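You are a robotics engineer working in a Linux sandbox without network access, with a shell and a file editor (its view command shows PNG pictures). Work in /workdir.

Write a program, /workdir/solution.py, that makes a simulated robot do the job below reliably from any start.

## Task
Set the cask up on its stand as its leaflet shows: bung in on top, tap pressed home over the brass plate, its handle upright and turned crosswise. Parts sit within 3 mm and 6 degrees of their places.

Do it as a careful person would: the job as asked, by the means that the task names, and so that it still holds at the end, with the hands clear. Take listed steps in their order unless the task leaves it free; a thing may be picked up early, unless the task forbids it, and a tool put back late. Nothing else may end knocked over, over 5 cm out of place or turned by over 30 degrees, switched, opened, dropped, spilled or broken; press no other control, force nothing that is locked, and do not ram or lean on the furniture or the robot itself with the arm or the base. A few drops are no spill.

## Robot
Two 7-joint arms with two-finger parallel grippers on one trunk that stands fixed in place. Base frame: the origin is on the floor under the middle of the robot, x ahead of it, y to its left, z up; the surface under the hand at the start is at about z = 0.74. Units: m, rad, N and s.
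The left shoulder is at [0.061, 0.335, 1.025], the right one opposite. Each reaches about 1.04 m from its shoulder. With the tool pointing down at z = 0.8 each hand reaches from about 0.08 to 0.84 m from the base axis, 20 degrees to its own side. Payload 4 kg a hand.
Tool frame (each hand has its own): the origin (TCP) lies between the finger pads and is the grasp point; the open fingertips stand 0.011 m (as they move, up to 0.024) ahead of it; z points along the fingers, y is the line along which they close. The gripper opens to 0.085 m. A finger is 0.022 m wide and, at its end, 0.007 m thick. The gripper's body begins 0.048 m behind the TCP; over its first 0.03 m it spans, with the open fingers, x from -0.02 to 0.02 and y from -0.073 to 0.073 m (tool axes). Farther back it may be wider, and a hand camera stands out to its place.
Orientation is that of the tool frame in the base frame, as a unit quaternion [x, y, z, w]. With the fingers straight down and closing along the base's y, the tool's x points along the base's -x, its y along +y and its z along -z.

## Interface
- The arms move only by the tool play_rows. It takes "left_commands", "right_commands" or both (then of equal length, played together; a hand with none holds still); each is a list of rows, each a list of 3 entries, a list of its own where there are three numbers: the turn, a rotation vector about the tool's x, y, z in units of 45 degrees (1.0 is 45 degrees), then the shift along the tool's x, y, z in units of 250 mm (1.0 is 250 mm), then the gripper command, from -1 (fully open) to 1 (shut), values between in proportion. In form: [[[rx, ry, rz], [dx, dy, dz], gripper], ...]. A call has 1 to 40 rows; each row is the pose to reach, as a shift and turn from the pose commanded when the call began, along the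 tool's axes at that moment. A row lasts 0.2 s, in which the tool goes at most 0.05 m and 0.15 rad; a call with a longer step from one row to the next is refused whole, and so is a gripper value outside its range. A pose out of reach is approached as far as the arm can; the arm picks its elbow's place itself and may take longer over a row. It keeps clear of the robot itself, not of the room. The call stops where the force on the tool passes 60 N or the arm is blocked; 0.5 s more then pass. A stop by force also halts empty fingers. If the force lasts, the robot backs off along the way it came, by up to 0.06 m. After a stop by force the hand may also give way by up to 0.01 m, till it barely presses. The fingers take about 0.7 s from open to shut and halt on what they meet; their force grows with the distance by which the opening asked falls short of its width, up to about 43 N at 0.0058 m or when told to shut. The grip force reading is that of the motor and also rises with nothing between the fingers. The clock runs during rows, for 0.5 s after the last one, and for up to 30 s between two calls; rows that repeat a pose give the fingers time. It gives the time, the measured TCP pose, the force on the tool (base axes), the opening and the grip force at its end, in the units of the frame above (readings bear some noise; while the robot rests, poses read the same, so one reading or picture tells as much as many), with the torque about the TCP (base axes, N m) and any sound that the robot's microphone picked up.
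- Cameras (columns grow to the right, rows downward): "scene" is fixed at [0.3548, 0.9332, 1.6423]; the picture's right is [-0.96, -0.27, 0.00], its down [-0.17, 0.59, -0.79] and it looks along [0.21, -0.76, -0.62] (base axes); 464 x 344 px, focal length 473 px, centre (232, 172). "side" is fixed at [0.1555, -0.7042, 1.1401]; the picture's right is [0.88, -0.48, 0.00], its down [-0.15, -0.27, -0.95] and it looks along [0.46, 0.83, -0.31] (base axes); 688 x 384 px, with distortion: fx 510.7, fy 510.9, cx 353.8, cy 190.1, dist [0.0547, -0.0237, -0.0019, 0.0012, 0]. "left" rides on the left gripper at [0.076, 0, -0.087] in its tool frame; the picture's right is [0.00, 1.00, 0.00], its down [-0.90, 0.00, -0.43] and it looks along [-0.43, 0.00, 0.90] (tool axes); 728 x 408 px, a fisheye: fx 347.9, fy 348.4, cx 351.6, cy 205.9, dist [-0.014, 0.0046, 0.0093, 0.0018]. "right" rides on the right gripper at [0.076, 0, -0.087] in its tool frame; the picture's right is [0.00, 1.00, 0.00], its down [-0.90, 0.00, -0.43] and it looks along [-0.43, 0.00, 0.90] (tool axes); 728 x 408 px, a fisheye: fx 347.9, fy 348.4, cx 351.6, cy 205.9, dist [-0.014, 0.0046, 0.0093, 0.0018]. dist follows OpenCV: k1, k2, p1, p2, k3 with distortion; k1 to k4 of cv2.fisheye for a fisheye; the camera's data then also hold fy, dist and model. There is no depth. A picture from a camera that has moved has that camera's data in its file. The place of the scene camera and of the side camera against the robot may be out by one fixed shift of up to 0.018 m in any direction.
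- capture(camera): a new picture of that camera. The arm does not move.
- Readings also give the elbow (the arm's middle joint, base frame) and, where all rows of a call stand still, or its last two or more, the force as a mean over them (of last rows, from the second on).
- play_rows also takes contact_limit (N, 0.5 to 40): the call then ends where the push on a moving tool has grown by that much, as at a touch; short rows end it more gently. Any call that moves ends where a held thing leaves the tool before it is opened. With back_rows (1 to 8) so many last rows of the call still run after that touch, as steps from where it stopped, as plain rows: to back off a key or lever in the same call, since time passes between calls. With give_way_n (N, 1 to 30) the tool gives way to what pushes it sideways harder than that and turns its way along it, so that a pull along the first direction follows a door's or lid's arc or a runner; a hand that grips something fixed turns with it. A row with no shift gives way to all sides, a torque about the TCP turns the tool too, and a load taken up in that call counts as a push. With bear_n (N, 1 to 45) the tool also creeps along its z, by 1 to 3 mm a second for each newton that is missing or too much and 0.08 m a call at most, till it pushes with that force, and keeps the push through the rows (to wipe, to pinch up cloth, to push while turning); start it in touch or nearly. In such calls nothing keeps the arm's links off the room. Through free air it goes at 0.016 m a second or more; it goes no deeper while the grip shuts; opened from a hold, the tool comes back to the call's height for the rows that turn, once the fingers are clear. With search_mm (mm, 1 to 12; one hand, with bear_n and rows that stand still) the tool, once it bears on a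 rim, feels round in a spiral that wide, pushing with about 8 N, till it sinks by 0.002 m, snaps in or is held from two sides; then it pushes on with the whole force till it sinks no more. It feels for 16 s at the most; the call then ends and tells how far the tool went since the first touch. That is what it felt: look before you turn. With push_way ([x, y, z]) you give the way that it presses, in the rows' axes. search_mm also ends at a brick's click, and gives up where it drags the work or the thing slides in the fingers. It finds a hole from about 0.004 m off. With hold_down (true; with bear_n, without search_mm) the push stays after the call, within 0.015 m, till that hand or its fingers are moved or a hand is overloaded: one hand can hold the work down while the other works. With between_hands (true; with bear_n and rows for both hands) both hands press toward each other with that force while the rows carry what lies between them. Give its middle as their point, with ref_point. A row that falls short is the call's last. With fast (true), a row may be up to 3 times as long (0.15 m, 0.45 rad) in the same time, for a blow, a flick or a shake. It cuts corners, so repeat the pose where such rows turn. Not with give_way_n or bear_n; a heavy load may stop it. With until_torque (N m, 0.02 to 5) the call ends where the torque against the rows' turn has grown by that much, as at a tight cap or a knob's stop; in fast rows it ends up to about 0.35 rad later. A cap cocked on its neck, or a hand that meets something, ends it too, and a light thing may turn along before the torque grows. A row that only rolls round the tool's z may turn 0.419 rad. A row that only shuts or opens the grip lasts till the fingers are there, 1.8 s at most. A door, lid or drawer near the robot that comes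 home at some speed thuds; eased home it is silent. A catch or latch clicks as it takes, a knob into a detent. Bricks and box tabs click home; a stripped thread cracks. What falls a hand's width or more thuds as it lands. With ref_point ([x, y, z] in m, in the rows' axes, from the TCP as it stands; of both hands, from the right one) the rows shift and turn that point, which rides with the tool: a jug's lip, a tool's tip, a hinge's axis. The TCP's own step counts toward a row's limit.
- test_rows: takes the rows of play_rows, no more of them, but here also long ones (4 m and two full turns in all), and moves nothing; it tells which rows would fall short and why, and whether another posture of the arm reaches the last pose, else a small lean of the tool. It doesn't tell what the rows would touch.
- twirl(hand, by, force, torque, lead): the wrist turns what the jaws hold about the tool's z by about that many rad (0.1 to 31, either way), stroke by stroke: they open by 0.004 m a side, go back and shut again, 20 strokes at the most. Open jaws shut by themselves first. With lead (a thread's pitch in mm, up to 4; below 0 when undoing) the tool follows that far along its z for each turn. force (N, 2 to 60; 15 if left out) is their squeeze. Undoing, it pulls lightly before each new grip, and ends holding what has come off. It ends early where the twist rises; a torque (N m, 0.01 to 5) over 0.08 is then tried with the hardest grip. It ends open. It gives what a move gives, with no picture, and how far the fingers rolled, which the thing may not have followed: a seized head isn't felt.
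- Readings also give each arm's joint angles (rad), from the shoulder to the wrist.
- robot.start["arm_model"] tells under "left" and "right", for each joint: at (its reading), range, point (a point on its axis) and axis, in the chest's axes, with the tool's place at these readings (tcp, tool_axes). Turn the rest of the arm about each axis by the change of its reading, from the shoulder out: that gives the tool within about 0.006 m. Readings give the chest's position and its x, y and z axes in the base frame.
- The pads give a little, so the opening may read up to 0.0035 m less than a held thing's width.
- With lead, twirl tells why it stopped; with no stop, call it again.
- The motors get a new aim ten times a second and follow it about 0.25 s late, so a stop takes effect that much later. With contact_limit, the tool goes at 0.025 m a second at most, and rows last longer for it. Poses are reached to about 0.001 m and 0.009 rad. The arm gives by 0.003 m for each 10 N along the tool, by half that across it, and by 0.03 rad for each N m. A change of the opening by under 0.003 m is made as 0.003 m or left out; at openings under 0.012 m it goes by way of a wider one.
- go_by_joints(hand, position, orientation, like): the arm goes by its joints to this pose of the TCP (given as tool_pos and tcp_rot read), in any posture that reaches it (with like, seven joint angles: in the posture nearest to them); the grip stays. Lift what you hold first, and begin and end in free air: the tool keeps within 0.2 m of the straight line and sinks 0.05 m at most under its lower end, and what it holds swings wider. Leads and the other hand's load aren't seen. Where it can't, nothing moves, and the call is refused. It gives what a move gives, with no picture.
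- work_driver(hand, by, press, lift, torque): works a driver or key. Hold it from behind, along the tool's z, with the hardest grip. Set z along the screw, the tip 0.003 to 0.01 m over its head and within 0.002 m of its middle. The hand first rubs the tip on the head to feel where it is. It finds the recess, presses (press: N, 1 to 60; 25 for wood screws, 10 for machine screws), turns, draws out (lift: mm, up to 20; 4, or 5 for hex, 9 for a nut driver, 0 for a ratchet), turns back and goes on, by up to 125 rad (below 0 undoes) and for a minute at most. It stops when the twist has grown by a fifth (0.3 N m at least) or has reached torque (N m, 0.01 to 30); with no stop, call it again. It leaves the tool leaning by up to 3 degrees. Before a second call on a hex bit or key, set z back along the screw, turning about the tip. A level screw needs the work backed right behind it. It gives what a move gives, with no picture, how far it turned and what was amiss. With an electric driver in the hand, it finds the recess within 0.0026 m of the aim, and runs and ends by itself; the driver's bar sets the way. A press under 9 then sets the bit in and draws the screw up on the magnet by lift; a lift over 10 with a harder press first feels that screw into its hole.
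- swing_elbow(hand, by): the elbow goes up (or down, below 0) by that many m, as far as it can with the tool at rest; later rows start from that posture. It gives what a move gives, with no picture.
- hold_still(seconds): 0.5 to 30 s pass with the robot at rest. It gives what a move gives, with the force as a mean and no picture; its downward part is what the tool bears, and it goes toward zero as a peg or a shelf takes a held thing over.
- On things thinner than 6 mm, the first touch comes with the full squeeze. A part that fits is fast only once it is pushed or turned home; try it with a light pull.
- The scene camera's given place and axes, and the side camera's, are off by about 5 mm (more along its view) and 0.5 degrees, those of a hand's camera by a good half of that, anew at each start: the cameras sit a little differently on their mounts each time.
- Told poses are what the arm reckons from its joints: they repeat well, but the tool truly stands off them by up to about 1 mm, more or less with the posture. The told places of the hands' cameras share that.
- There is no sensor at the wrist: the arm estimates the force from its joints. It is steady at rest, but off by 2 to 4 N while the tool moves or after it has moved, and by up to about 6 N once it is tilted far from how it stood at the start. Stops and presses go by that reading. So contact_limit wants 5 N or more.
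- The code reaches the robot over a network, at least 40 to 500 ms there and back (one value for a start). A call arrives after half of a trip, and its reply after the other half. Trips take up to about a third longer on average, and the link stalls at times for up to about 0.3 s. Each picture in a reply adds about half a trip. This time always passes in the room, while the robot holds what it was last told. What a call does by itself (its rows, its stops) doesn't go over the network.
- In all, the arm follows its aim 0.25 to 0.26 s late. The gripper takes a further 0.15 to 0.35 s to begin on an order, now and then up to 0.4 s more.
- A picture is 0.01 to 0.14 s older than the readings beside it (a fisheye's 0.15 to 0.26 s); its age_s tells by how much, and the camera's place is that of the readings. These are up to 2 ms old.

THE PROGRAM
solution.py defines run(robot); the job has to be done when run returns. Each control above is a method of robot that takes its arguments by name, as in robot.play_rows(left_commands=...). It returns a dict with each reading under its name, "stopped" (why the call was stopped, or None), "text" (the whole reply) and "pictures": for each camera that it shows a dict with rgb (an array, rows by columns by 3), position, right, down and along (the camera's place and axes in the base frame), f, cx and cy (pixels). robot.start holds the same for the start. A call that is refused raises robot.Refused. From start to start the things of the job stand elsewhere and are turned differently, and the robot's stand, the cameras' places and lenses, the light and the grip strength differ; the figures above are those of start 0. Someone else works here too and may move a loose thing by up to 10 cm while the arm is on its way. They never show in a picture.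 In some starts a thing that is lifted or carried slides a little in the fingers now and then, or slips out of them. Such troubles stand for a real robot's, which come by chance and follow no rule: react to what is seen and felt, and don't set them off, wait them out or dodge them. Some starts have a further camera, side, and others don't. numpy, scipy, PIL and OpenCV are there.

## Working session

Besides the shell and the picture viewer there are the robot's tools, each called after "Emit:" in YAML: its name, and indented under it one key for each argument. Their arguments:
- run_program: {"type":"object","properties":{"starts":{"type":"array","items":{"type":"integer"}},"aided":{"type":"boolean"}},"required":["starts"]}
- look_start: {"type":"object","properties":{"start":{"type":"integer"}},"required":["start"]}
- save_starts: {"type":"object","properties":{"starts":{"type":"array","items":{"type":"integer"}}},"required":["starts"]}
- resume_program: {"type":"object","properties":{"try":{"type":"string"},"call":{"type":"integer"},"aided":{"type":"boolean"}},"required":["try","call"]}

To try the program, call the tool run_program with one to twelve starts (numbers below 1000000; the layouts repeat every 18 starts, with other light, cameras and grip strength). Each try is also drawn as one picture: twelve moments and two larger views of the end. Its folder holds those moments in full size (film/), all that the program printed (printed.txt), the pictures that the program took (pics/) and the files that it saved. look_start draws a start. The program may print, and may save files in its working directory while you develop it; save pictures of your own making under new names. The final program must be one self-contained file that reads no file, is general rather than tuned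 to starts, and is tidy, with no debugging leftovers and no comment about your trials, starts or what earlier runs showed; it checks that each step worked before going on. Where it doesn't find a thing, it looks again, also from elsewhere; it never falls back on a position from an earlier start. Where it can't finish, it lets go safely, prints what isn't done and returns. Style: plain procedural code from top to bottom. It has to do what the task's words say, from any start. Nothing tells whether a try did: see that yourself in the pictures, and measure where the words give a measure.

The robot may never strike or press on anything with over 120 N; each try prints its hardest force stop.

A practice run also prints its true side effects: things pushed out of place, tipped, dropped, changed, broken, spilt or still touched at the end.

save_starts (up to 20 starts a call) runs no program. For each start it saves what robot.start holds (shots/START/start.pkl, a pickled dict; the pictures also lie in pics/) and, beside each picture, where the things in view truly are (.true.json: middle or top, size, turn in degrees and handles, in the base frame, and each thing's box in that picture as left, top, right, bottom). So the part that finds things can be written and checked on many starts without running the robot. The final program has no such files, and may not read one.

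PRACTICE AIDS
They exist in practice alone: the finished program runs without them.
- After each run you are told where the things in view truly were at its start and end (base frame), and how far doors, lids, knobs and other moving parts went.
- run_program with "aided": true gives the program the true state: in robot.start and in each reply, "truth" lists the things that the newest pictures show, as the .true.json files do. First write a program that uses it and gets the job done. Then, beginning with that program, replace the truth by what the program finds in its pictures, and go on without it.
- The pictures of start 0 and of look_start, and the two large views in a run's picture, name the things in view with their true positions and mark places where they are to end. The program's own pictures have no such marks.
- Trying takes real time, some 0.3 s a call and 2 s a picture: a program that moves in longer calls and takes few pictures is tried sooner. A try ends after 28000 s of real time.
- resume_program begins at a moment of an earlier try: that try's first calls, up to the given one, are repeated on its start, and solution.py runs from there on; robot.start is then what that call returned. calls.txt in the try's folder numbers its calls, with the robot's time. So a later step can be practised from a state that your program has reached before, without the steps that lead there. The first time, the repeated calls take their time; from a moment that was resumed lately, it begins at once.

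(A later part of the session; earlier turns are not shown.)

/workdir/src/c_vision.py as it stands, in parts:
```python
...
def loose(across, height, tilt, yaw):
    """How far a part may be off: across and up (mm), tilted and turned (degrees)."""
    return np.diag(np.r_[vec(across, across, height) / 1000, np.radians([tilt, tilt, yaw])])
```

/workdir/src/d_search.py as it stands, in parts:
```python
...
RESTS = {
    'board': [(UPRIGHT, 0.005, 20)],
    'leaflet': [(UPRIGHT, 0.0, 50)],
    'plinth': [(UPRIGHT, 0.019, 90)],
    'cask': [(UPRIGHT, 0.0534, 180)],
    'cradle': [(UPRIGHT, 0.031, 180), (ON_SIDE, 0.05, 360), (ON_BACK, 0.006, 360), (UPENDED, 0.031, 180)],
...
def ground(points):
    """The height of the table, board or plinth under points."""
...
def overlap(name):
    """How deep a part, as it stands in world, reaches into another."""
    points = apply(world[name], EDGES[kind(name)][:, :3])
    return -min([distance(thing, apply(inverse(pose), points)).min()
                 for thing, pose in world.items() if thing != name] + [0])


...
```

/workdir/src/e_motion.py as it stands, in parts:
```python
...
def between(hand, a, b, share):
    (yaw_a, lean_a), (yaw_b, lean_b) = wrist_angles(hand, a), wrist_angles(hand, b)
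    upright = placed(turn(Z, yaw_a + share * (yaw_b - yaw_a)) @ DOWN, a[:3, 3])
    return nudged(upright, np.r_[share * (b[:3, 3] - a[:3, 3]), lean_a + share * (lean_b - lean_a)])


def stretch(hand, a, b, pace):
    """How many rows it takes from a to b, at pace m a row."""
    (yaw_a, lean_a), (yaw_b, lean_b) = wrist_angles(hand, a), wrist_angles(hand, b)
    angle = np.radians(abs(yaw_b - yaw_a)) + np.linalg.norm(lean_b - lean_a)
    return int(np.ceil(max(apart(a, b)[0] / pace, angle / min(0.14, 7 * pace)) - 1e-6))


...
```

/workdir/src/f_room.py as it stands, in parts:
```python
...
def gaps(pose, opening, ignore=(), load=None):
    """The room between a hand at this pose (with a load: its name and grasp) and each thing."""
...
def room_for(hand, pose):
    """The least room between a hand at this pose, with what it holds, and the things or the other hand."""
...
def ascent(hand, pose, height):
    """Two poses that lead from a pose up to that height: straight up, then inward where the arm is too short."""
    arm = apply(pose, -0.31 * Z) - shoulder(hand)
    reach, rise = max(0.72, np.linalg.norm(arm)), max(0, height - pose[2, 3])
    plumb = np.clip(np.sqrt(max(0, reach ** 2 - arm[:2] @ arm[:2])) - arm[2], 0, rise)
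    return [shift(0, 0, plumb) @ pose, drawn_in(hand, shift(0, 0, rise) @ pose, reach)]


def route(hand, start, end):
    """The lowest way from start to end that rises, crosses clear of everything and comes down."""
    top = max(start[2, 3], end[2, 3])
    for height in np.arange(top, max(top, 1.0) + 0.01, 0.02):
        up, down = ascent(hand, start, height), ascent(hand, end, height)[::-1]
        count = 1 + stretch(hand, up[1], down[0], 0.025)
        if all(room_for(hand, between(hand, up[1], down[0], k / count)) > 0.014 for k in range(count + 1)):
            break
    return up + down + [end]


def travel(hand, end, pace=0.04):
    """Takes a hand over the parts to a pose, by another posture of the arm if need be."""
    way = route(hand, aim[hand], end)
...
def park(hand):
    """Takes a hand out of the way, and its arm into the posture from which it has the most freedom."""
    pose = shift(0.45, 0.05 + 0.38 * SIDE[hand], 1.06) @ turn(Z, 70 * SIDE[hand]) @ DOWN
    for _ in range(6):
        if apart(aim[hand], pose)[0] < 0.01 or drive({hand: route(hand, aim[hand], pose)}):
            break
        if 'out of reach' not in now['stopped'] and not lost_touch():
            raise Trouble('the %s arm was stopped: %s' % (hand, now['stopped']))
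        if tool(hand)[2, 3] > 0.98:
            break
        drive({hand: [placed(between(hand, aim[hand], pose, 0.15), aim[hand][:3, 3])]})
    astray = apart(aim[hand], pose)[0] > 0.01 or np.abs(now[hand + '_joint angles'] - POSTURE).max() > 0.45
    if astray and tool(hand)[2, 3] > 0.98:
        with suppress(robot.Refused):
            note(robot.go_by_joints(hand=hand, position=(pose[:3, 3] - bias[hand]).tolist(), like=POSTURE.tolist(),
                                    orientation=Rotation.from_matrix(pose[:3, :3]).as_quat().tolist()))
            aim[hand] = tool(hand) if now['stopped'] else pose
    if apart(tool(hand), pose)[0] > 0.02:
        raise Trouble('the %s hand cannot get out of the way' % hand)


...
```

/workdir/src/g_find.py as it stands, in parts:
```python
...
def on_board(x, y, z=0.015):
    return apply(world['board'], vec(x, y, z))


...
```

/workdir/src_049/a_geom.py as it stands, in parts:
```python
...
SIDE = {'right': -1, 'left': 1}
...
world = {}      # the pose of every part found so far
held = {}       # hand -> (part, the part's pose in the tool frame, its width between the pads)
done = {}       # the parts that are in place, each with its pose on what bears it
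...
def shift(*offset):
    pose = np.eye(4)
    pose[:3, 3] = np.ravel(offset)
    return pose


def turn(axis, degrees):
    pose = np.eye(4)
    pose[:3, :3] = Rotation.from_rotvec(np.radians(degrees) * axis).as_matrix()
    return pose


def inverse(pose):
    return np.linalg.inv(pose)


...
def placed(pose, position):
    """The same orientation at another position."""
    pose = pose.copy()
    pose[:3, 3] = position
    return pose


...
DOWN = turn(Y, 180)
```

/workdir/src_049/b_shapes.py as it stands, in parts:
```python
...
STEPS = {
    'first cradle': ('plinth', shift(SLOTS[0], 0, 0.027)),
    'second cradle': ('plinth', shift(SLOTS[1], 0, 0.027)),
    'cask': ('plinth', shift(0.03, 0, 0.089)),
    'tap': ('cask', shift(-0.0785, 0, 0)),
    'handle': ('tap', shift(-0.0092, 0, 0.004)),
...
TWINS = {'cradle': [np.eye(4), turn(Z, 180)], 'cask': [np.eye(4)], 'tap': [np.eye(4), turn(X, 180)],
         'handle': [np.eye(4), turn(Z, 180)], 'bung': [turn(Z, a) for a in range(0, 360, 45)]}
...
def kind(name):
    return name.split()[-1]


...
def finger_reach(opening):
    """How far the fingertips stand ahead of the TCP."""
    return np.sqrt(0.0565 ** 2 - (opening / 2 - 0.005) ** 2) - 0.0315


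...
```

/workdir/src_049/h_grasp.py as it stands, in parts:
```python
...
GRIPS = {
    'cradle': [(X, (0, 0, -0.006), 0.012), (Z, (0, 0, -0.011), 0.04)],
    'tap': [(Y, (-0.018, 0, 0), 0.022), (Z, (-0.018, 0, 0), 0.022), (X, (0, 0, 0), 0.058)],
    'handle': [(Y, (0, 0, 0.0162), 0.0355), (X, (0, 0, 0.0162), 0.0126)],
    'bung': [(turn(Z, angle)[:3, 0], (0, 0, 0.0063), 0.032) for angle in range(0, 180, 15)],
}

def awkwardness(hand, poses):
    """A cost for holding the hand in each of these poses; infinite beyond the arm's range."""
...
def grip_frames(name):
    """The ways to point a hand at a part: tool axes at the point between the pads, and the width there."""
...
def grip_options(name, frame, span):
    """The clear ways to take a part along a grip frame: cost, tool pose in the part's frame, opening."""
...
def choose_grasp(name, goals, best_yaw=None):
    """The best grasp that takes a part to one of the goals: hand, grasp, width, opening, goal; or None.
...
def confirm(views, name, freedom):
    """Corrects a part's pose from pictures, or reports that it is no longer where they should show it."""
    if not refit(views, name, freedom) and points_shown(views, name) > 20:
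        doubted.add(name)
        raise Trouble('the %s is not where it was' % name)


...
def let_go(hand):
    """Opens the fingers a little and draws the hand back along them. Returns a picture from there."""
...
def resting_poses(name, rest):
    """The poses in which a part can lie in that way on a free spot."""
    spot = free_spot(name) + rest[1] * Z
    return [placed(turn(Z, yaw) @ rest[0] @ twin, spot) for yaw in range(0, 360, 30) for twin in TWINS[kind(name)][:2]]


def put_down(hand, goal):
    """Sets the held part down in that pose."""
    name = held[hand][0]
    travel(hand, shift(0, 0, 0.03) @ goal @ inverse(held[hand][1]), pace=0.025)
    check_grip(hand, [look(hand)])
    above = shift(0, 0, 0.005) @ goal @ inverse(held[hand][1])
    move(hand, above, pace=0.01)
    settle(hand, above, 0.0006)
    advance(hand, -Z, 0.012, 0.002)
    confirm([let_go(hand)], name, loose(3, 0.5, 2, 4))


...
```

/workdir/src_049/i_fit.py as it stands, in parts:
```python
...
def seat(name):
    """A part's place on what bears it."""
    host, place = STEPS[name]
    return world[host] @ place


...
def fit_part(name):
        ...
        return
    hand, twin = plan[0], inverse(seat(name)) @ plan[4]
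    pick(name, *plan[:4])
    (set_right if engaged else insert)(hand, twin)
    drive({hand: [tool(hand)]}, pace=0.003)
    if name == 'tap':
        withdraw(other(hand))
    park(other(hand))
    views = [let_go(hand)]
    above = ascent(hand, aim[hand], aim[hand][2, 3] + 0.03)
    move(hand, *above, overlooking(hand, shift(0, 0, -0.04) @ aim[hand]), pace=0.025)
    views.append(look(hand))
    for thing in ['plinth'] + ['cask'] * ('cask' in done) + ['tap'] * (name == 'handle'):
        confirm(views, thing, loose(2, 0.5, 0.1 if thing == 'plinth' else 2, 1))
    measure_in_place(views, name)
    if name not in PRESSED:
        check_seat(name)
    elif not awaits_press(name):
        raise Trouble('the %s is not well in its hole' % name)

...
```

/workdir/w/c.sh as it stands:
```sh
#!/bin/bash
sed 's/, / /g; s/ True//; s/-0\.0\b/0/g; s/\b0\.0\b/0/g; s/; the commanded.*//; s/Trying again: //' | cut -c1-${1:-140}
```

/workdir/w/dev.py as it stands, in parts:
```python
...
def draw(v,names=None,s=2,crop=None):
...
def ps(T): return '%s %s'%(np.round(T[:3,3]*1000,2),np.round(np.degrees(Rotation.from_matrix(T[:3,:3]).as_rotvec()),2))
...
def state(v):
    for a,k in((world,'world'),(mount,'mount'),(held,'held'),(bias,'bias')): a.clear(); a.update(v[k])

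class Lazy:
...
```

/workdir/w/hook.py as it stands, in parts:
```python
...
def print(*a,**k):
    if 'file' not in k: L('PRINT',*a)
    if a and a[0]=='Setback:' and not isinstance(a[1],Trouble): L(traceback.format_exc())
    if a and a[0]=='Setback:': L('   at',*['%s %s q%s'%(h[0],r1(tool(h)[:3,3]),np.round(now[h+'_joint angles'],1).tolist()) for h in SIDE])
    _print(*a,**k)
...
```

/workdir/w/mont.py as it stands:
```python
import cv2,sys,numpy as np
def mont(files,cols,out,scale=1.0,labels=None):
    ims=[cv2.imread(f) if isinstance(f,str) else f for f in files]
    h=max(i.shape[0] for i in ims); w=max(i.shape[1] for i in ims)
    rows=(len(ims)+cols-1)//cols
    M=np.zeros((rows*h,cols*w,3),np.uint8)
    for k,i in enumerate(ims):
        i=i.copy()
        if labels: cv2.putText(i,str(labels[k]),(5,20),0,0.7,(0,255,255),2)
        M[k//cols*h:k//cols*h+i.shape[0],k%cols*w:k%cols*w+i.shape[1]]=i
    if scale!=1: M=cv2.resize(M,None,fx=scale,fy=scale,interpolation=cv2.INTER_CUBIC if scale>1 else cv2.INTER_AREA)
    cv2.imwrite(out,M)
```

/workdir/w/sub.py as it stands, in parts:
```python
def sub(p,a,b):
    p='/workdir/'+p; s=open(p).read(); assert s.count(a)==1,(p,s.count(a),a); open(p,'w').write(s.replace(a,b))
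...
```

```bash
cd /workdir && cat > w/t30.py <<'E'
exec(open('/workdir/w/dev.py').read())
R=Lazy('050_start28'); V=[R[i] for i in (57,58,59)]; state(V[-1])
print(ps(inverse(world['board'])@world['handle']))
ims=[draw(v,['handle'],s=3,crop=('handle',55)) for v in V]
cv2.imwrite('w/m1.png',np.hstack(ims))
GRIPS['handle']+=[(Y,(0,0,-0.006),0.0094),(Z,(0,0,0),0.049)]
frames,spans=grip_frames('handle')
for hand in ['right']:
  c=awkwardness(hand,world['handle']@frames)
  for i in np.argsort(c)[:16]:
    o=grip_options('handle',frames[i],spans[i])
    hold=frames[i]@shift(0,0,0.003-finger_reach(spans[i]))
    print(i,spans[i],'%.1f'%c[i],len(o),min([x[0] for x in o]+[99]),{k:round(g*1000,1) for k,g in gaps(world['handle']@hold,spans[i]+0.008).items() if g<0.004})
E
python3 w/t30.py
```

```text
[  12.63 -164.84   12.44] [-113.69  -22.72 -115.57]
24 0.0355 0.0 0 99 {'board': np.float64(-2.2)}
152 0.0094 0.0 0 99 {'board': np.float64(-3.4), 'handle': np.float64(2.5)}
208 0.049 0.0 14 0.866245843222303 {'handle': np.float64(3.6)}
23 0.0355 0.1 0 99 {'board': np.float64(-2.5)}
151 0.0094 0.1 0 99 {'board': np.float64(-2.9), 'handle': np.float64(1.5)}
207 0.049 0.1 0 99 {'board': np.float64(3.6), 'cask': np.float64(-8.5), 'handle': np.float64(3.6)}
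209 0.049 0.1 12 1.0429065237737658 {'board': np.float64(3.5), 'handle': np.float64(3.6)}
25 0.0355 0.1 0 99 {'board': np.float64(-1.8)}
153 0.0094 0.1 0 99 {'board': np.float64(-2.3), 'handle': np.float64(2.2)}
206 0.049 0.4 0 99 {'board': np.float64(1.8), 'cask': np.float64(-18.4), 'second cradle': np.float64(-0.3), 'handle': np.float64(3.6)}
210 0.049 0.5 9 1.391556649261477 {'board': np.float64(1.8), 'handle': np.float64(3.6)}
26 0.0355 0.5 0 99 {'board': np.float64(-1.3)}
154 0.0094 0.5 0 99 {'board': np.float64(-1.1), 'handle': np.float64(2.2)}
40 0.0355 0.9 0 99 {'board': np.float64(-2.2)}
168 0.0094 0.9 0 99 {'board': np.float64(-3.4), 'handle': np.float64(2.5)}
205 0.049 1.0 0 99 {'board': np.float64(0.2), 'cask': np.float64(-34.7), 'second cradle': np.float64(-1.4), 'tap': np.float64(-0.6), 'handle': np.float64(3.6)}
```

View /workdir/w/m1.png

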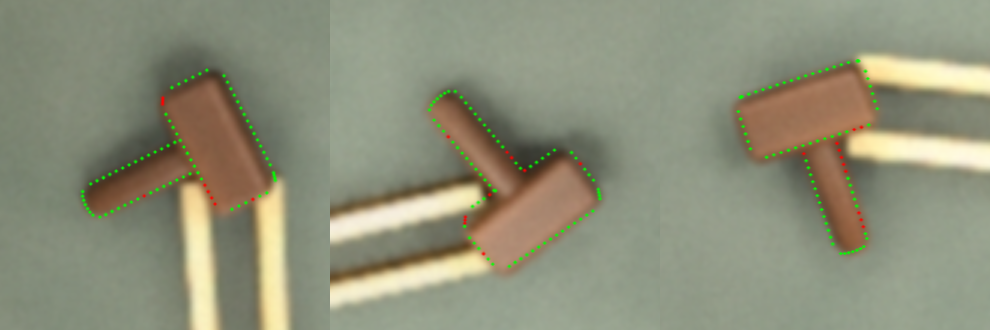

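```bash
cd /workdir && cat > /tmp/e.py <<'E'
exec(open('/workdir/w/sub.py').read())
sub('src/h_grasp.py','''    'handle': [(Y, (0, 0, 0.0162), 0.0355), (X, (0, 0, 0.0162), 0.0126)],
    'bung': [(turn(Z, angle)[:3, 0], (0, 0, 0.0063), 0.032) for angle in range(0, 180, 15)],
''','''    'handle': [(Y, (0, 0, 0.0162), 0.0355), (X, (0, 0, 0.0162), 0.0126), (Z, (0, 0, 0.0003), 0.0491),
               (Y, (0, 0, -0.012), 0.0094)],
    'bung': [(turn(Z, angle)[:3, 0], (0, 0, 0.0063), 0.032) for angle in range(0, 180, 15)] + [(Z, (0, 0, 0), 0.029)],
''')
E
python3 /tmp/e.py; cat > w/t31.py <<'E'
exec(open('/workdir/w/dev.py').read())
import sys
R=Lazy('050_start33')
reachable=lambda h,p:True
rng=np.random.default_rng(int(sys.argv[3]) if len(sys.argv)>3 else 1)
name=sys.argv[1]
import glob
n=len(glob.glob('/workdir/runs/050_start33/v*.pkl'))
W0=R[12]['world']; W1=R[n-1]['world']
res=[]
for trial in range(int(sys.argv[2])):
    world.clear(); done.clear(); held.clear(); world.update(W0)
    for s in STEPS:
        if s==name: break
        world[s]=W1[s]; done[s]=1
    rests=RESTS[kind(name)]
    while True:
        k=rng.integers(len(rests)); o,h,_=rests[k]
        p=on_board(rng.uniform(-0.16,0.12),rng.uniform(-0.3,0.1)); p[2]=ground(p[None])[0]+h
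        world[name]=placed(turn(Z,rng.uniform(0,360))@o,p)
        if overlap(name)<0.0015: break
    t=time.time()
    goals=[seat(name)@tw for tw in TWINS[kind(name)]]
    how='direct' if choose_grasp(name,goals,5) else None
    if not how:
        for j,rest in enumerate(rests):
            if choose_grasp(name,resting_poses(name,rest)): how='aside%d'%j; break
    res.append((k,how))
    if not how: print('NONE rest',k,ps(inverse(world['board'])@world[name]),'%.0fs'%(time.time()-t),flush=True)
from collections import Counter
print(name,sorted(Counter(res).items(),key=str))
E
(timeout 560 python3 w/t31.py handle 120 > /tmp/h.txt 2>&1 &  timeout 560 python3 w/t31.py bung 100 > /tmp/b.txt 2>&1; wait); cat /tmp/h.txt /tmp/b.txt
```

```text
NONE rest 2 [71.51 54.21 36.61] [  38.01  -68.99 -106.23] 7s
NONE rest 2 [-80.07  -0.71  36.61] [ 16.04  88.2  135.82] 8s
NONE rest 2 [109.6  -84.    18.61] [ 54.05 -46.5  -71.6 ] 6s
NONE rest 2 [ 63.03 -31.36  36.61] [ 60.47 -32.02 -49.31] 6s
NONE rest 1 [ 22.19 -57.4   29.11] [  9.61 -89.63   9.61] 10s
NONE rest 1 [-124.49   22.54   11.11] [-47.31 -80.69 -47.31] 13s
NONE rest 3 [64.81 55.29 41.11] [ 87.12 -26.57 -26.57] 8s
handle [((np.int64(0), 'direct'), 20), ((np.int64(1), 'aside0'), 1), ((np.int64(1), 'aside1'), 9), ((np.int64(1), 'direct'), 13), ((np.int64(1), None), 2), ((np.int64(2), 'aside0'), 21), ((np.int64(2), 'aside2'), 3), ((np.int64(2), None), 4), ((np.int64(3), 'aside0'), 16), ((np.int64(3), 'aside1'), 8), ((np.int64(3), None), 1), ((np.int64(4), 'aside1'), 20), ((np.int64(4), 'aside3'), 2)]
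NONE rest 3 [-24.98  57.89  38.11] [ 43.3  174.71   0.  ] 4s
NONE rest 3 [ 43.08 -38.45  38.11] [ 38.61 175.81   0.  ] 4s
NONE rest 3 [ 96.95 -24.15  38.11] [   0.18 -180.     -0.  ] 4s
NONE rest 3 [ 15.07 -22.55  38.11] [  12.14 -179.59   -0.  ] 4s
NONE rest 2 [-79.47  13.1   37.71] [ 49.25 -48.87  80.37] 9s
NONE rest 1 [ 27.69 -22.86  39.11] [ 45.9  -81.25  45.9 ] 7s
NONE rest 3 [ 21.68 -66.01  38.11] [176.23  36.64   0.  ] 4s
NONE rest 3 [-21.68 -91.11  20.11] [ 11.87 179.61   0.  ] 4s
NONE rest 3 [ 95.55 -93.94  20.11] [104.13 146.82   0.  ] 5s
NONE rest 3 [-36.96 -47.07  38.11] [ 65.69 167.59   0.  ] 4s
NONE rest 0 [43.4  47.22 38.11] [ 0.   0.  17.8] 6s
bung [((np.int64(0), 'direct'), 18), ((np.int64(0), None), 1), ((np.int64(1), 'aside0'), 4), ((np.int64(1), 'aside1'), 11), ((np.int64(1), 'direct'), 15), ((np.int64(1), None), 1), ((np.int64(2), 'aside0'), 2), ((np.int64(2), 'aside1'), 3), ((np.int64(2), 'direct'), 18), ((np.int64(2), None), 1), ((np.int64(3), 'aside1'), 18), ((np.int64(3), None), 8)]
```

```bash
cd /workdir && cat > /tmp/e.py <<'E'
exec(open('/workdir/w/sub.py').read())
sub('src/h_grasp.py','''    confirm([let_go(hand)], name, loose(3, 0.5, 2, 4))
''','''    views = [let_go(hand)]
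    world[name] = placed(goal, (*world[name][:2, 3], goal[2, 3]))
    confirm(views, name, loose(3, 0.5, 2, 4))
''')
sub('src/f_room.py','''    """The lowest way from start to end that rises, crosses clear of everything and comes down."""
    top = max(start[2, 3], end[2, 3])
    for height in np.arange(top, max(top, 1.0) + 0.01, 0.02):
        up, down = ascent(hand, start, height), ascent(hand, end, height)[::-1]
        count = 1 + stretch(hand, up[1], down[0], 0.025)
        if all(room_for(hand, between(hand, up[1], down[0], k / count)) > 0.014 for k in range(count + 1)):
            break
''','''    """The lowest way from start to end that rises, crosses clear of everything and comes down.

    A part is carried as low as it can be: it gains height only as it crosses.
    """
    top = max(start[2, 3], end[2, 3])
    ramps = np.arange(max(start[2, 3], 0.86), top - 0.01, 0.02) if hand in held else ()
    for height in (*ramps, *np.arange(top, max(top, 1.0) + 0.01, 0.02)):
        up, down = ascent(hand, start, height), ascent(hand, end, height)[::-1]
        count, margin = 1 + stretch(hand, up[1], down[0], 0.025), 0.022 if height < top else 0.014
        if all(room_for(hand, between(hand, up[1], down[0], k / count)) > margin for k in range(count + 1)):
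            break
''')
sub('src/f_room.py','''    """Takes a hand out of the way, and its arm into the posture from which it has the most freedom."""
    pose = shift(0.45, 0.05 + 0.38 * SIDE[hand], 1.06) @ turn(Z, 70 * SIDE[hand]) @ DOWN
''','''    """Takes a hand out of the way, and its arm into the posture from which it has the most freedom.

    With a part in it, the hand stays over the board.
    """
    spot = on_board(0, 0.22 * SIDE[hand], 0.275) if hand in held else (0.45, 0.05 + 0.38 * SIDE[hand], 1.06)
    pose = shift(spot) @ turn(Z, 70 * SIDE[hand]) @ DOWN
''')
E
python3 /tmp/e.py && w/mk.sh w/hook.py; w/sum.sh 050_start27; grep -h "no way\|plan .* none" runs/050_start{30,33,34,23,27,24}/log.txt
```

```text
== 050_start27
262 PRINT Setback: the tap is not where it was
407     !! 299 ['stopped in row 4 (left hand): the arm was blocked
409     !! 300 ['stopped in row 1 (left hand): the held thing left the tool
412 PRESS snap False forces [(-36 40) (-3 2) (0 0) (-2 2) (-1 0)] cap ([107 43] [44 44])
434 PRINT Setback: the tap has not snapped home
553 PRESS snap True forces [(-32 30) (-35 30) (-6 4) (-5 4) (-1 2)] cap ([75 46] [43 45])
750 PRINT The cask is set up.
750 PRINT 750 s robot 801 s real done 6 setbacks ['tap' 'tap']
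745 SEATED bung B [459 -50] y-90 | cask[29 1 848] y-89 t90 tap[-49 0 848] y-89 t90 hand[-57 0 852] y-91 t2 bung[30 0 902] y-7 t1
```

```bash
cd /workdir && awk '$1+0>=385 && $1+0<=413 || $1+0>=535 && $1+0<=553' runs/050_start27/log.txt | grep -v "reach .* True" | w/c.sh 175
```

```text
390   advance right gone 6.8 of 12.0 lag [5.2 0.7 1.6] F [-9.0 -2.0 2.3] moved [6.8 -0.3 -0.8]
391     two r p [370.0 -64.9 866.6] lag [6.1 1.1 1.3] F [-10.1 -2.0 1.9] l p [578.5 -42.5 859.0] lag [-4.7 -1.3 -0.5] F [7.2 -1.5 -2.7]
392     two r p [369.6 -64.4 865.9] lag [7.5 0.9 1.8] F [-12.4 -1.9 3.3] l p [578.1 -42.1 860.6] lag [-7.3 -2.3 -2.1] F [10.9 -1.4 -1.9]
394     two r p [369.4 -64.4 866.1] lag [8.7 0.8 1.8] F [-13.5 -1.3 2.8] l p [577.6 -41.9 860.5] lag [-9.8 -3.3 -3.1] F [14.3 -1.1 -1.2]
395     two r p [369.3 -64.7 866.0] lag [9.8 1.0 2.1] F [-15.4 -1.5 3.2] l p [577.4 -41.5 860.6] lag [-12.6 -4.6 -4.2] F [16.4 -0.5 -0.6]
396     two r p [368.8 -64.6 866.4] lag [11.3 1.1 1.9] F [-17.5 -1.6 3.8] l p [576.6 -41.8 860.1] lag [-14.8 -5.6 -4.9] F [20.1 -0.6 0.4]
398     two r p [368.4 -64.4 866.3] lag [12.7 0.9 1.9] F [-19.7 -3.0 5.0] l p [576.3 -42.2 859.9] lag [-17.5 -6.2 -5.4] F [23.1 0 0.9]
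399     two r p [367.9 -64.1 866.1] lag [14.2 0.6 2.1] F [-23.2 -1.2 5.4] l p [575.9 -42.3 860.0] lag [-20.0 -6.8 -6.2] F [25.9 0.9 1.1]
400     two r p [367.4 -64.6 866.1] lag [16.1 0.8 2.3] F [-24.2 -1.8 5.0] l p [575.0 -41.7 860.7] lag [-21.8 -8.1 -7.6] F [29.6 0.5 2.1]
402     two r p [367.8 -64.5 866.2] lag [17.4 0.7 2.3] F [-28.6 -2.3 7.1] l p [575.4 -42.4 859.6] lag [-24.4 -8.5 -7.6] F [32.5 0.6 3.1]
403     two r p [367.3 -64.4 865.9] lag [19.5 0.6 2.7] F [-30.2 -1.9 6.9] l p [574.9 -42.6 860.0] lag [-26.4 -8.9 -8.5] F [35.9 1.2 3.4]
404     two r p [367.5 -64.6 865.8] lag [21.1 0.8 3.1] F [-33.6 -2.9 7.6] l p [575.2 -41.9 859.8] lag [-28.9 -10.1 -9.0] F [37.3 0.6 4.5]
405     two r p [368.0 -64.6 866.1] lag [22.3 0.8 3.1] F [-34.5 -2.2 7.8] l p [575.4 -41.9 859.3] lag [-31.4 -11.0 -9.0] F [37.8 0.3 4.3]
407     two r p [368.9 -64.3 866.2] lag [22.8 0.6 3.1] F [-36.0 -1.5 7.7] l p [576.6 -41.9 857.9] lag [-35.2 -12.0 -7.8] F [40.1 -0.7 5.5]
407     !! 299 ['stopped in row 4 (left hand): the arm was blocked
409     two r p [367.7 -65.3 866.2] lag [0 0 0] F [-2.8 -1.0 1.3] l p [576.0 -39.0 853.8] lag [0 0 0] F [1.5 -0.7 -1.6]
409     !! 300 ['stopped in row 1 (left hand): the held thing left the tool
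410     two r p [367.7 -65.4 865.9] lag [0 0 0] F [-0.5 -0.1 1.1] l p [575.3 -37.9 852.0] lag [0 0 0] F [0.1 -1.2 -3.2]
412     two r p [366.6 -63.9 865.4] lag [0.7 -0.9 0.8] F [-2.2 -0.4 0.6] l p [576.4 -40.5 856.5] lag [-1.5 -1.2 0.4] F [2.2 0.7 -3.6]
412     two r p [366.9 -63.9 865.6] lag [-0.3 0 -0.2] F [-0.7 -0.2 0.5] l p [576.6 -40.4 856.5] lag [-0.2 -0.1 0] F [0 0.2 -3.3]
412 PRESS snap False forces [(-36 40) (-3 2) (0 0) (-2 2) (-1 0)] cap ([107 43] [44 44])
535     two r p [372.2 -65.5 868.8] lag [6.4 0.8 0.8] F [-13.8 0.1 1.9] l p [579.9 -40.7 859.7] lag [-7.3 -2.6 -1.6] F [10.7 -3.0 -2.0]
537     two r p [372.0 -65.5 868.8] lag [7.6 0.9 0.9] F [-15.7 -0.7 2.4] l p [579.7 -40.5 859.8] lag [-10.1 -3.6 -2.3] F [14.4 -3.2 -1.2]
538     two r p [371.3 -65.6 868.4] lag [9.3 1.2 1.4] F [-17.2 -2.7 3.0] l p [579.4 -40.5 860.1] lag [-12.8 -4.5 -3.2] F [17.3 -1.8 -0.6]
540     two r p [371.2 -65.8 868.7] lag [10.4 1.6 1.4] F [-18.8 -1.5 2.9] l p [578.8 -40.2 859.9] lag [-15.2 -5.8 -3.9] F [20.8 -1.6 0.1]
541     two r p [370.3 -65.1 868.9] lag [12.3 1.2 1.4] F [-21.1 -1.6 4.2] l p [578.0 -40.8 860.1] lag [-17.4 -6.4 -4.8] F [23.9 -0.2 0.7]
542     two r p [370.2 -65.0 868.7] lag [13.4 1.0 1.6] F [-22.8 -1.2 4.5] l p [577.6 -40.7 860.3] lag [-20.0 -7.2 -5.8] F [27.0 -0.1 1.3]
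544     two r p [370.0 -65.1 868.8] lag [14.6 0.9 1.6] F [-24.9 -1.7 4.8] l p [577.0 -40.5 860.2] lag [-22.4 -8.3 -6.7] F [29.7 0.6 2.5]
546     two r p [368.1 -66.2 867.7] lag [17.5 1.8 2.8] F [-27.4 -1.3 3.7] l p [572.7 -40.6 856.7] lag [-21.0 -9.1 -4.1] F [28.1 3.4 1.0]
547     two r p [368.4 -66.5 867.9] lag [19.5 2.7 3.4] F [-32.1 -2.1 5.6] l p [571.8 -40.4 858.2] lag [-21.9 -10.3 -4.1] F [29.8 4.6 0.4]
547     !! 396 ['heard: snap']
548     two r p [369.0 -65.0 868.7] lag [21.3 2.1 3.3] F [-34.7 -3.0 4.6] l p [571.3 -40.6 859.7] lag [-23.0 -11.2 -5.1] F [30.5 4.4 0.8]
551     two r p [368.8 -65.1 868.6] lag [2.2 0.1 0.1] F [-6.0 -0.6 2.3] l p [572.0 -39.3 860.0] lag [-2.7 -1.3 -0.3] F [3.7 -1.0 -0.6]
552     two r p [368.8 -64.9 868.8] lag [2.4 -0.2 0.1] F [-4.9 0.9 1.6] l p [572.5 -39.9 859.4] lag [-3.0 -2.6 -0.5] F [4.2 0.4 0.2]
553     two r p [368.0 -64.9 868.8] lag [0.8 0 0] F [-1.2 -0.4 -0.8] l p [573.2 -39.8 859.4] lag [-0.7 -0.1 0] F [1.6 -1.2 -1.6]
553 PRESS snap forces [(-32 30) (-35 30) (-6 4) (-5 4) (-1 2)] cap ([75 46] [43 45])
```

Emit:
run_program:
  starts: [28,36,37,38,39,40,41,42,43,44,45,46]
  aided: true

```text
start 28: the program ran to its end; ended at 814 s after 529 calls; force stops 3, the hardest at 78 N; side effects: none; picture: runs/051_start28/film.png
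truly, at the start (base frame, m): cask cradle middle [0.589, -0.05, 0.781], turned -90.0 degrees; cask cradle middle [0.664, -0.05, 0.781], turned -90.0 degrees; small oak cask middle [0.559, 0.37, 0.803], turned -90.0 degrees; tap handle middle [0.572, -0.169, 0.775], turned 127.0 degrees; wooden bung middle [0.436, -0.174, 0.765], turned 91.0 degrees; wooden cask tap middle [0.47, -0.01, 0.761], turned -90.0 degrees; cask plinth middle [0.559, 0.15, 0.759], turned -90.0 degrees; cask work board middle [0.559, 0.15, 0.756], turned -90.0 degrees
truly, at the end (base frame, m): cask cradle middle [0.549, 0.151, 0.786], turned -90.0 degrees; cask cradle middle [0.629, 0.151, 0.786], turned -90.0 degrees; small oak cask middle [0.588, 0.151, 0.848], turned -90.0 degrees; tap handle middle [0.501, 0.152, 0.852], turned -90.0 degrees; wooden bung middle [0.587, 0.153, 0.902], turned -157.0 degrees; wooden cask tap middle [0.51, 0.151, 0.848], turned -90.0 degrees; cask plinth middle [0.558, 0.151, 0.759], turned -90.0 degrees; cask work board middle [0.559, 0.15, 0.756], turned -90.0 degrees
Setback: the left arm was stopped: stopped in row 22 (right hand): the force on the tool passed its limit at 75 N (the readings are from after the stop) (hand on the other arm); the commanded pose is now the measured one
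Setback: the left arm was stopped: stopped in row 22 (right hand): the force on the tool passed its limit at 78 N (the readings are from after the stop) (hand on the other arm); the commanded pose is now the measured one
Setback: the left arm was stopped: stopped in row 22 (right hand): the force on the tool passed its limit at 75 N (the readings are from after the stop) (hand on the other arm); the commanded pose is now the measured one
Setback: the left hand did not reach its pose
Setback: the left hand did not reach its pose
Setback: the left hand did not reach its pose
Setback: the left hand did not reach its pose
Setback: the left arm was stopped: stopped in row 3 (left hand): the held thing left the tool; the commanded pose is now the measured one
The cask is set up.
814 s robot, 775 s real, done 6 setbacks ['bung', 'bung', 'bung', 'bung', 'bung', 'bung', 'bung', 'bung', 'bung']

start 36: the program ran to its end; ended at 654 s after 420 calls; force stops 0; side effects: none; picture: runs/051_start36/film.png
truly, at the start (base frame, m): cask cradle middle [0.589, -0.2, 0.781], turned -90.0 degrees; cask cradle middle [0.664, -0.2, 0.781], turned -90.0 degrees; small oak cask middle [0.559, 0.22, 0.803], turned -90.0 degrees; tap handle middle [0.421, 0.03, 0.775], turned -105.0 degrees; wooden bung middle [0.603, -0.286, 0.765], turned 48.0 degrees; wooden cask tap middle [0.47, -0.16, 0.761], turned -90.0 degrees; cask plinth middle [0.559, 0.0, 0.759], turned -90.0 degrees; cask work board middle [0.559, 0.0, 0.756], turned -90.0 degrees
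truly, at the end (base frame, m): cask cradle middle [0.549, 0.001, 0.786], turned -90.0 degrees; cask cradle middle [0.629, 0.0, 0.786], turned -90.0 degrees; small oak cask middle [0.588, 0.0, 0.848], turned -90.0 degrees; tap handle middle [0.501, 0.001, 0.852], turned -91.0 degrees; wooden bung middle [0.588, 0.002, 0.901], turned 92.0 degrees; wooden cask tap middle [0.51, 0.001, 0.848], turned -90.0 degrees
The cask is set up.
653 s robot, 664 s real, done 6 setbacks []

start 37: the program ran to its end; ended at 655 s after 457 calls; force stops 0; side effects: none; picture: runs/051_start37/film.png
truly, at the start (base frame, m): cask cradle middle [0.489, -0.2, 0.781], turned -90.0 degrees; cask cradle middle [0.564, -0.2, 0.781], turned -90.0 degrees; small oak cask middle [0.459, 0.22, 0.803], turned -90.0 degrees; tap handle middle [0.478, -0.32, 0.775], turned -168.0 degrees; wooden bung middle [0.472, -0.116, 0.765], turned -151.0 degrees; wooden cask tap middle [0.37, -0.16, 0.761], turned -90.0 degrees; cask plinth middle [0.459, 0.0, 0.759], turned -90.0 degrees; cask work board middle [0.459, 0.0, 0.756], turned -90.0 degrees; cask leaflet middle [0.775, 0.044, 0.873], turned -82.0 degrees
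truly, at the end (base frame, m): cask cradle middle [0.448, 0.001, 0.786], turned -90.0 degrees; cask cradle middle [0.528, 0.001, 0.786], turned -90.0 degrees; small oak cask middle [0.487, 0.001, 0.848], turned -90.0 degrees; tap handle middle [0.4, 0.001, 0.852], turned -90.0 degrees; wooden bung middle [0.487, 0.002, 0.901], turned -16.0 degrees; wooden cask tap middle [0.409, 0.001, 0.848], turned -90.0 degrees; cask plinth middle [0.458, 0.001, 0.759], turned -90.0 degrees
Setback: the right arm was stopped: stopped in row 4 (right hand): the held thing left the tool; the commanded pose is now the measured one
The cask is set up.
655 s robot, 712 s real, done 6 setbacks ['second cradle']

start 38: the program ran to its end; ended at 583 s after 472 calls; force stops 0; side effects: none; picture: runs/051_start38/film.png
truly, at the start (base frame, m): cask cradle middle [0.489, -0.15, 0.781], turned -90.0 degrees; cask cradle middle [0.564, -0.15, 0.781], turned -90.0 degrees; small oak cask middle [0.459, 0.27, 0.803], turned -90.0 degrees; tap handle middle [0.397, -0.345, 0.765], turned 135.0 degrees; wooden bung middle [0.446, -0.26, 0.765], turned 144.0 degrees; wooden cask tap middle [0.37, -0.11, 0.761], turned -90.0 degrees; cask plinth middle [0.459, 0.05, 0.759], turned -90.0 degrees; cask leaflet middle [0.748, 0.17, 0.873], turned -92.0 degrees; cask work board middle [0.459, 0.05, 0.756], turned -90.0 degrees
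truly, at the end (base frame, m): cask cradle middle [0.449, 0.051, 0.786], turned -90.0 degrees; cask cradle middle [0.529, 0.051, 0.786], turned -90.0 degrees; small oak cask middle [0.49, 0.051, 0.848], turned -90.0 degrees; tap handle middle [0.403, 0.051, 0.852], turned -90.0 degrees; wooden bung middle [0.49, 0.051, 0.902], turned -171.0 degrees; wooden cask tap middle [0.412, 0.051, 0.848], turned -90.0 degrees
Setback: the cask does not sit right
The cask is set up.
583 s robot, 652 s real, done 6 setbacks ['cask']

start 39: the program ran to its end; ended at 932 s after 603 calls; force stops 0; side effects: none; picture: runs/051_start39/film.png
truly, at the start (base frame, m): cask cradle middle [0.539, -0.15, 0.781], turned -90.0 degrees; cask cradle middle [0.614, -0.15, 0.781], turned -90.0 degrees; small oak cask middle [0.509, 0.27, 0.803], turned -90.0 degrees; tap handle middle [0.543, -0.302, 0.775], turned -5.0 degrees; wooden bung middle [0.596, -0.27, 0.765], turned 85.0 degrees; wooden cask tap middle [0.42, -0.11, 0.761], turned -90.0 degrees; cask plinth middle [0.509, 0.05, 0.759], turned -90.0 degrees; cask work board middle [0.509, 0.05, 0.756], turned -90.0 degrees
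truly, at the end (base frame, m): cask cradle middle [0.5, 0.051, 0.786], turned -90.0 degrees; cask cradle middle [0.58, 0.051, 0.786], turned -90.0 degrees; small oak cask middle [0.541, 0.051, 0.848], turned -90.0 degrees; tap handle middle [0.454, 0.051, 0.852], turned -90.0 degrees; wooden bung middle [0.541, 0.053, 0.901], turned -105.0 degrees; wooden cask tap middle [0.462, 0.051, 0.848], turned -90.0 degrees
Setback: the right arm was stopped: stopped in row 9 (right hand): the held thing left the tool; the commanded pose is now the measured one
Setback: the right arm was stopped: stopped in row 15 (right hand): the held thing left the tool; the commanded pose is now the measured one
Setback: the handle does not sit right
The cask is set up.
932 s robot, 882 s real, done 6 setbacks ['handle', 'handle', 'bung', 'handle']

start 40: the program ran to its end; ended at 620 s after 482 calls; force stops 0; side effects: none; picture: runs/051_start40/film.png
truly, at the start (base frame, m): cask cradle middle [0.589, -0.2, 0.781], turned -90.0 degrees; cask cradle middle [0.664, -0.2, 0.781], turned -90.0 degrees; small oak cask middle [0.559, 0.22, 0.803], turned -90.0 degrees; tap handle middle [0.732, -0.173, 0.765], turned -171.0 degrees; wooden bung middle [0.519, -0.279, 0.765], turned -152.0 degrees; wooden cask tap middle [0.47, -0.16, 0.761], turned -90.0 degrees; cask plinth middle [0.559, 0.0, 0.759], turned -90.0 degrees; cask work board middle [0.559, 0.0, 0.756], turned -90.0 degrees
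truly, at the end (base frame, m): cask cradle middle [0.549, 0.002, 0.786], turned -90.0 degrees; cask cradle middle [0.629, 0.001, 0.786], turned -90.0 degrees; small oak cask middle [0.588, 0.001, 0.848], turned -90.0 degrees; tap handle middle [0.501, 0.002, 0.852], turned -90.0 degrees; wooden bung middle [0.589, 0.003, 0.902], turned -108.0 degrees; wooden cask tap middle [0.51, 0.002, 0.848], turned -90.0 degrees
Setback: the cask does not sit right
The cask is set up.
620 s robot, 676 s real, done 6 setbacks ['cask']

start 41: the program ran to its end; ended at 768 s after 477 calls; force stops 0; side effects: none; picture: runs/051_start41/film.png
truly, at the start (base frame, m): cask cradle middle [0.489, -0.15, 0.781], turned -90.0 degrees; cask cradle middle [0.564, -0.15, 0.781], turned -90.0 degrees; small oak cask middle [0.459, 0.27, 0.803], turned -90.0 degrees; tap handle middle [0.607, -0.23, 0.756], turned -87.0 degrees; wooden bung middle [0.341, -0.278, 0.765], turned -14.0 degrees; wooden cask tap middle [0.37, -0.11, 0.761], turned -90.0 degrees; cask plinth middle [0.459, 0.05, 0.759], turned -90.0 degrees; cask work board middle [0.459, 0.05, 0.756], turned -90.0 degrees; cask leaflet middle [0.828, 0.113, 0.873], turned -85.0 degrees
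truly, at the end (base frame, m): cask cradle middle [0.448, 0.051, 0.786], turned -90.0 degrees; cask cradle middle [0.528, 0.051, 0.786], turned -90.0 degrees; small oak cask middle [0.489, 0.051, 0.848], turned -90.0 degrees; tap handle middle [0.402, 0.051, 0.852], turned 89.0 degrees; wooden bung middle [0.489, 0.05, 0.902], turned 32.0 degrees; wooden cask tap middle [0.411, 0.051, 0.848], turned -90.0 degrees
Setback: the cask does not sit right
The cask is set up.
768 s robot, 787 s real, done 6 setbacks ['cask']

start 42: the program ran to its end; ended at 728 s after 448 calls; force stops 0; side effects: none; picture: runs/051_start42/film.png
truly, at the start (base frame, m): cask cradle middle [0.589, -0.2, 0.781], turned -90.0 degrees; cask cradle middle [0.664, -0.2, 0.781], turned -90.0 degrees; small oak cask middle [0.559, 0.22, 0.803], turned -90.0 degrees; tap handle middle [0.453, -0.258, 0.775], turned -153.0 degrees; wooden bung middle [0.417, -0.205, 0.765], turned -74.0 degrees; wooden cask tap middle [0.47, -0.16, 0.761], turned -90.0 degrees; cask plinth middle [0.559, 0.0, 0.759], turned -90.0 degrees; cask work board middle [0.559, 0.0, 0.756], turned -90.0 degrees
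truly, at the end (base frame, m): cask cradle middle [0.548, 0.002, 0.786], turned -90.0 degrees; cask cradle middle [0.629, 0.002, 0.786], turned -90.0 degrees; small oak cask middle [0.589, 0.002, 0.848], turned -90.0 degrees; tap handle middle [0.501, 0.002, 0.852], turned -90.0 degrees; wooden bung middle [0.588, 0.002, 0.902], turned -29.0 degrees; wooden cask tap middle [0.51, 0.002, 0.848], turned -90.0 degrees; chocolate carton middle [0.484, 0.745, 0.75], turned -90.0 degrees
Setback: the right arm was stopped: stopped in row 9 (right hand): the held thing left the tool; the commanded pose is now the measured one
The cask is set up.
727 s robot, 726 s real, done 6 setbacks ['handle']

start 43: the program ran to its end; ended at 756 s after 620 calls; force stops 0; side effects: none; picture: runs/051_start43/film.png
truly, at the start (base frame, m): cask cradle middle [0.539, -0.15, 0.781], turned -90.0 degrees; cask cradle middle [0.614, -0.15, 0.781], turned -90.0 degrees; small oak cask middle [0.509, 0.27, 0.803], turned -90.0 degrees; tap handle middle [0.554, -0.23, 0.775], turned 156.0 degrees; wooden bung middle [0.345, -0.153, 0.765], turned 37.0 degrees; wooden cask tap middle [0.42, -0.11, 0.761], turned -90.0 degrees; cask plinth middle [0.509, 0.05, 0.759], turned -90.0 degrees; cask work board middle [0.509, 0.05, 0.756], turned -90.0 degrees; cask leaflet middle [0.842, -0.034, 0.873], turned -81.0 degrees
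truly, at the end (base frame, m): cask cradle middle [0.499, 0.052, 0.786], turned -90.0 degrees; cask cradle middle [0.579, 0.051, 0.786], turned -90.0 degrees; small oak cask middle [0.539, 0.051, 0.848], turned -90.0 degrees; tap handle middle [0.451, 0.052, 0.852], turned -90.0 degrees; wooden bung middle [0.539, 0.052, 0.902], turned 84.0 degrees; wooden cask tap middle [0.461, 0.052, 0.848], turned -90.0 degrees
Setback: the right arm was stopped: stopped in row 4 (right hand): the held thing left the tool; the commanded pose is now the measured one
Setback: the cask does not sit right
Setback: the cask does not sit right
Setback: the cask does not sit right
The cask is set up.
756 s robot, 824 s real, done 6 setbacks ['first cradle', 'cask', 'cask', 'cask']

start 44: the program ran to its end; ended at 747 s after 474 calls; force stops 0; side effects: none; picture: runs/051_start44/film.png
truly, at the start (base frame, m): cask cradle middle [0.489, -0.1, 0.781], turned -90.0 degrees; cask cradle middle [0.564, -0.1, 0.781], turned -90.0 degrees; small oak cask middle [0.459, 0.32, 0.803], turned -90.0 degrees; tap handle middle [0.594, 0.061, 0.775], turned 58.0 degrees; wooden bung middle [0.558, -0.203, 0.765], turned 123.0 degrees; wooden cask tap middle [0.37, -0.06, 0.761], turned -90.0 degrees; cask plinth middle [0.459, 0.1, 0.759], turned -90.0 degrees; cask work board middle [0.459, 0.1, 0.756], turned -90.0 degrees
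truly, at the end (base frame, m): cask cradle middle [0.449, 0.101, 0.786], turned -90.0 degrees; cask cradle middle [0.529, 0.101, 0.786], turned -90.0 degrees; small oak cask middle [0.489, 0.101, 0.848], turned -90.0 degrees; tap handle middle [0.401, 0.102, 0.852], turned -91.0 degrees; wooden bung middle [0.489, 0.101, 0.902], turned 168.0 degrees; wooden cask tap middle [0.411, 0.102, 0.848], turned -90.0 degrees; cask plinth middle [0.459, 0.101, 0.759], turned -90.0 degrees
Setback: the cask does not sit right
The cask is set up.
747 s robot, 763 s real, done 6 setbacks ['cask']

start 45: the program ran to its end; ended at 683 s after 485 calls; force stops 0; side effects: none; picture: runs/051_start45/film.png
truly, at the start (base frame, m): cask cradle middle [0.489, -0.25, 0.781], turned -90.0 degrees; cask cradle middle [0.564, -0.25, 0.781], turned -90.0 degrees; small oak cask middle [0.459, 0.17, 0.803], turned -90.0 degrees; tap handle middle [0.314, -0.067, 0.775], turned -109.0 degrees; wooden bung middle [0.605, -0.224, 0.765], turned -53.0 degrees; wooden cask tap middle [0.37, -0.21, 0.761], turned -90.0 degrees; cask plinth middle [0.459, -0.05, 0.759], turned -90.0 degrees; cask work board middle [0.459, -0.05, 0.756], turned -90.0 degrees; cask leaflet middle [0.827, 0.062, 0.873], turned -94.0 degrees
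truly, at the end (base frame, m): cask cradle middle [0.448, -0.049, 0.786], turned -90.0 degrees; cask cradle middle [0.529, -0.049, 0.786], turned -90.0 degrees; small oak cask middle [0.488, -0.049, 0.848], turned -90.0 degrees; tap handle middle [0.4, -0.049, 0.852], turned -91.0 degrees; wooden bung middle [0.488, -0.048, 0.901], turned -8.0 degrees; wooden cask tap middle [0.41, -0.049, 0.848], turned -90.0 degrees; sealed tea tin middle [0.504, 0.695, 0.751], turned -90.0 degrees; cask plinth middle [0.459, -0.05, 0.759], turned -90.0 degrees; chocolate carton middle [0.384, 0.695, 0.75], turned -90.0 degrees; cask work board middle [0.459, -0.05, 0.756], turned -90.0 degrees
Setback: the right arm was stopped: stopped in row 12 (right hand): the held thing left the tool; the commanded pose is now the measured one
The cask is set up.
683 s robot, 722 s real, done 6 setbacks ['tap', 'tap']

start 46: the program ran to its end; ended at 1223 s after 713 calls; force stops 2, the hardest at 79 N; side effects: none; picture: runs/051_start46/film.png
truly, at the start (base frame, m): cask cradle middle [0.589, -0.05, 0.781], turned -90.0 degrees; cask cradle middle [0.664, -0.05, 0.781], turned -90.0 degrees; small oak cask middle [0.559, 0.37, 0.803], turned -90.0 degrees; tap handle middle [0.572, -0.169, 0.775], turned 127.0 degrees; wooden bung middle [0.436, -0.174, 0.765], turned 91.0 degrees; wooden cask tap middle [0.47, -0.01, 0.761], turned -90.0 degrees; cask plinth middle [0.559, 0.15, 0.759], turned -90.0 degrees; cask work board middle [0.559, 0.15, 0.756], turned -90.0 degrees
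truly, at the end (base frame, m): cask cradle middle [0.547, 0.152, 0.786], turned -90.0 degrees; cask cradle middle [0.628, 0.152, 0.786], turned -90.0 degrees; small oak cask middle [0.588, 0.152, 0.848], turned -89.0 degrees; tap handle middle [0.501, 0.151, 0.852], turned -88.0 degrees; wooden bung middle [0.588, 0.152, 0.902], turned 52.0 degrees; wooden cask tap middle [0.51, 0.151, 0.848], turned -89.0 degrees; cask plinth middle [0.557, 0.152, 0.759], turned -90.0 degrees; cask work board middle [0.559, 0.15, 0.756], turned -90.0 degrees
Setback: the left arm was stopped: stopped in row 22 (right hand): the force on the tool passed its limit at 74 N (the readings are from after the stop) (hand on the other arm); the commanded pose is now the measured one
Setback: the left arm was stopped: stopped in row 22 (right hand): the force on the tool passed its limit at 79 N (the readings are from after the stop) (hand on the other arm); the commanded pose is now the measured one
Setback: the right hand did not reach its pose
Setback: the right hand did not reach its pose
Setback: the right hand did not reach its pose
Setback: the right hand did not reach its pose
Setback: the left arm was stopped: stopped in row 3 (left hand): the held thing left the tool; the commanded pose is now the measured one
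Setback: the cask does not sit right
The cask is set up.
1223 s robot, 1151 s real, done 6 setbacks ['bung', 'bung', 'bung', 'bung', 'bung', 'bung', 'bung', 'cask']
```

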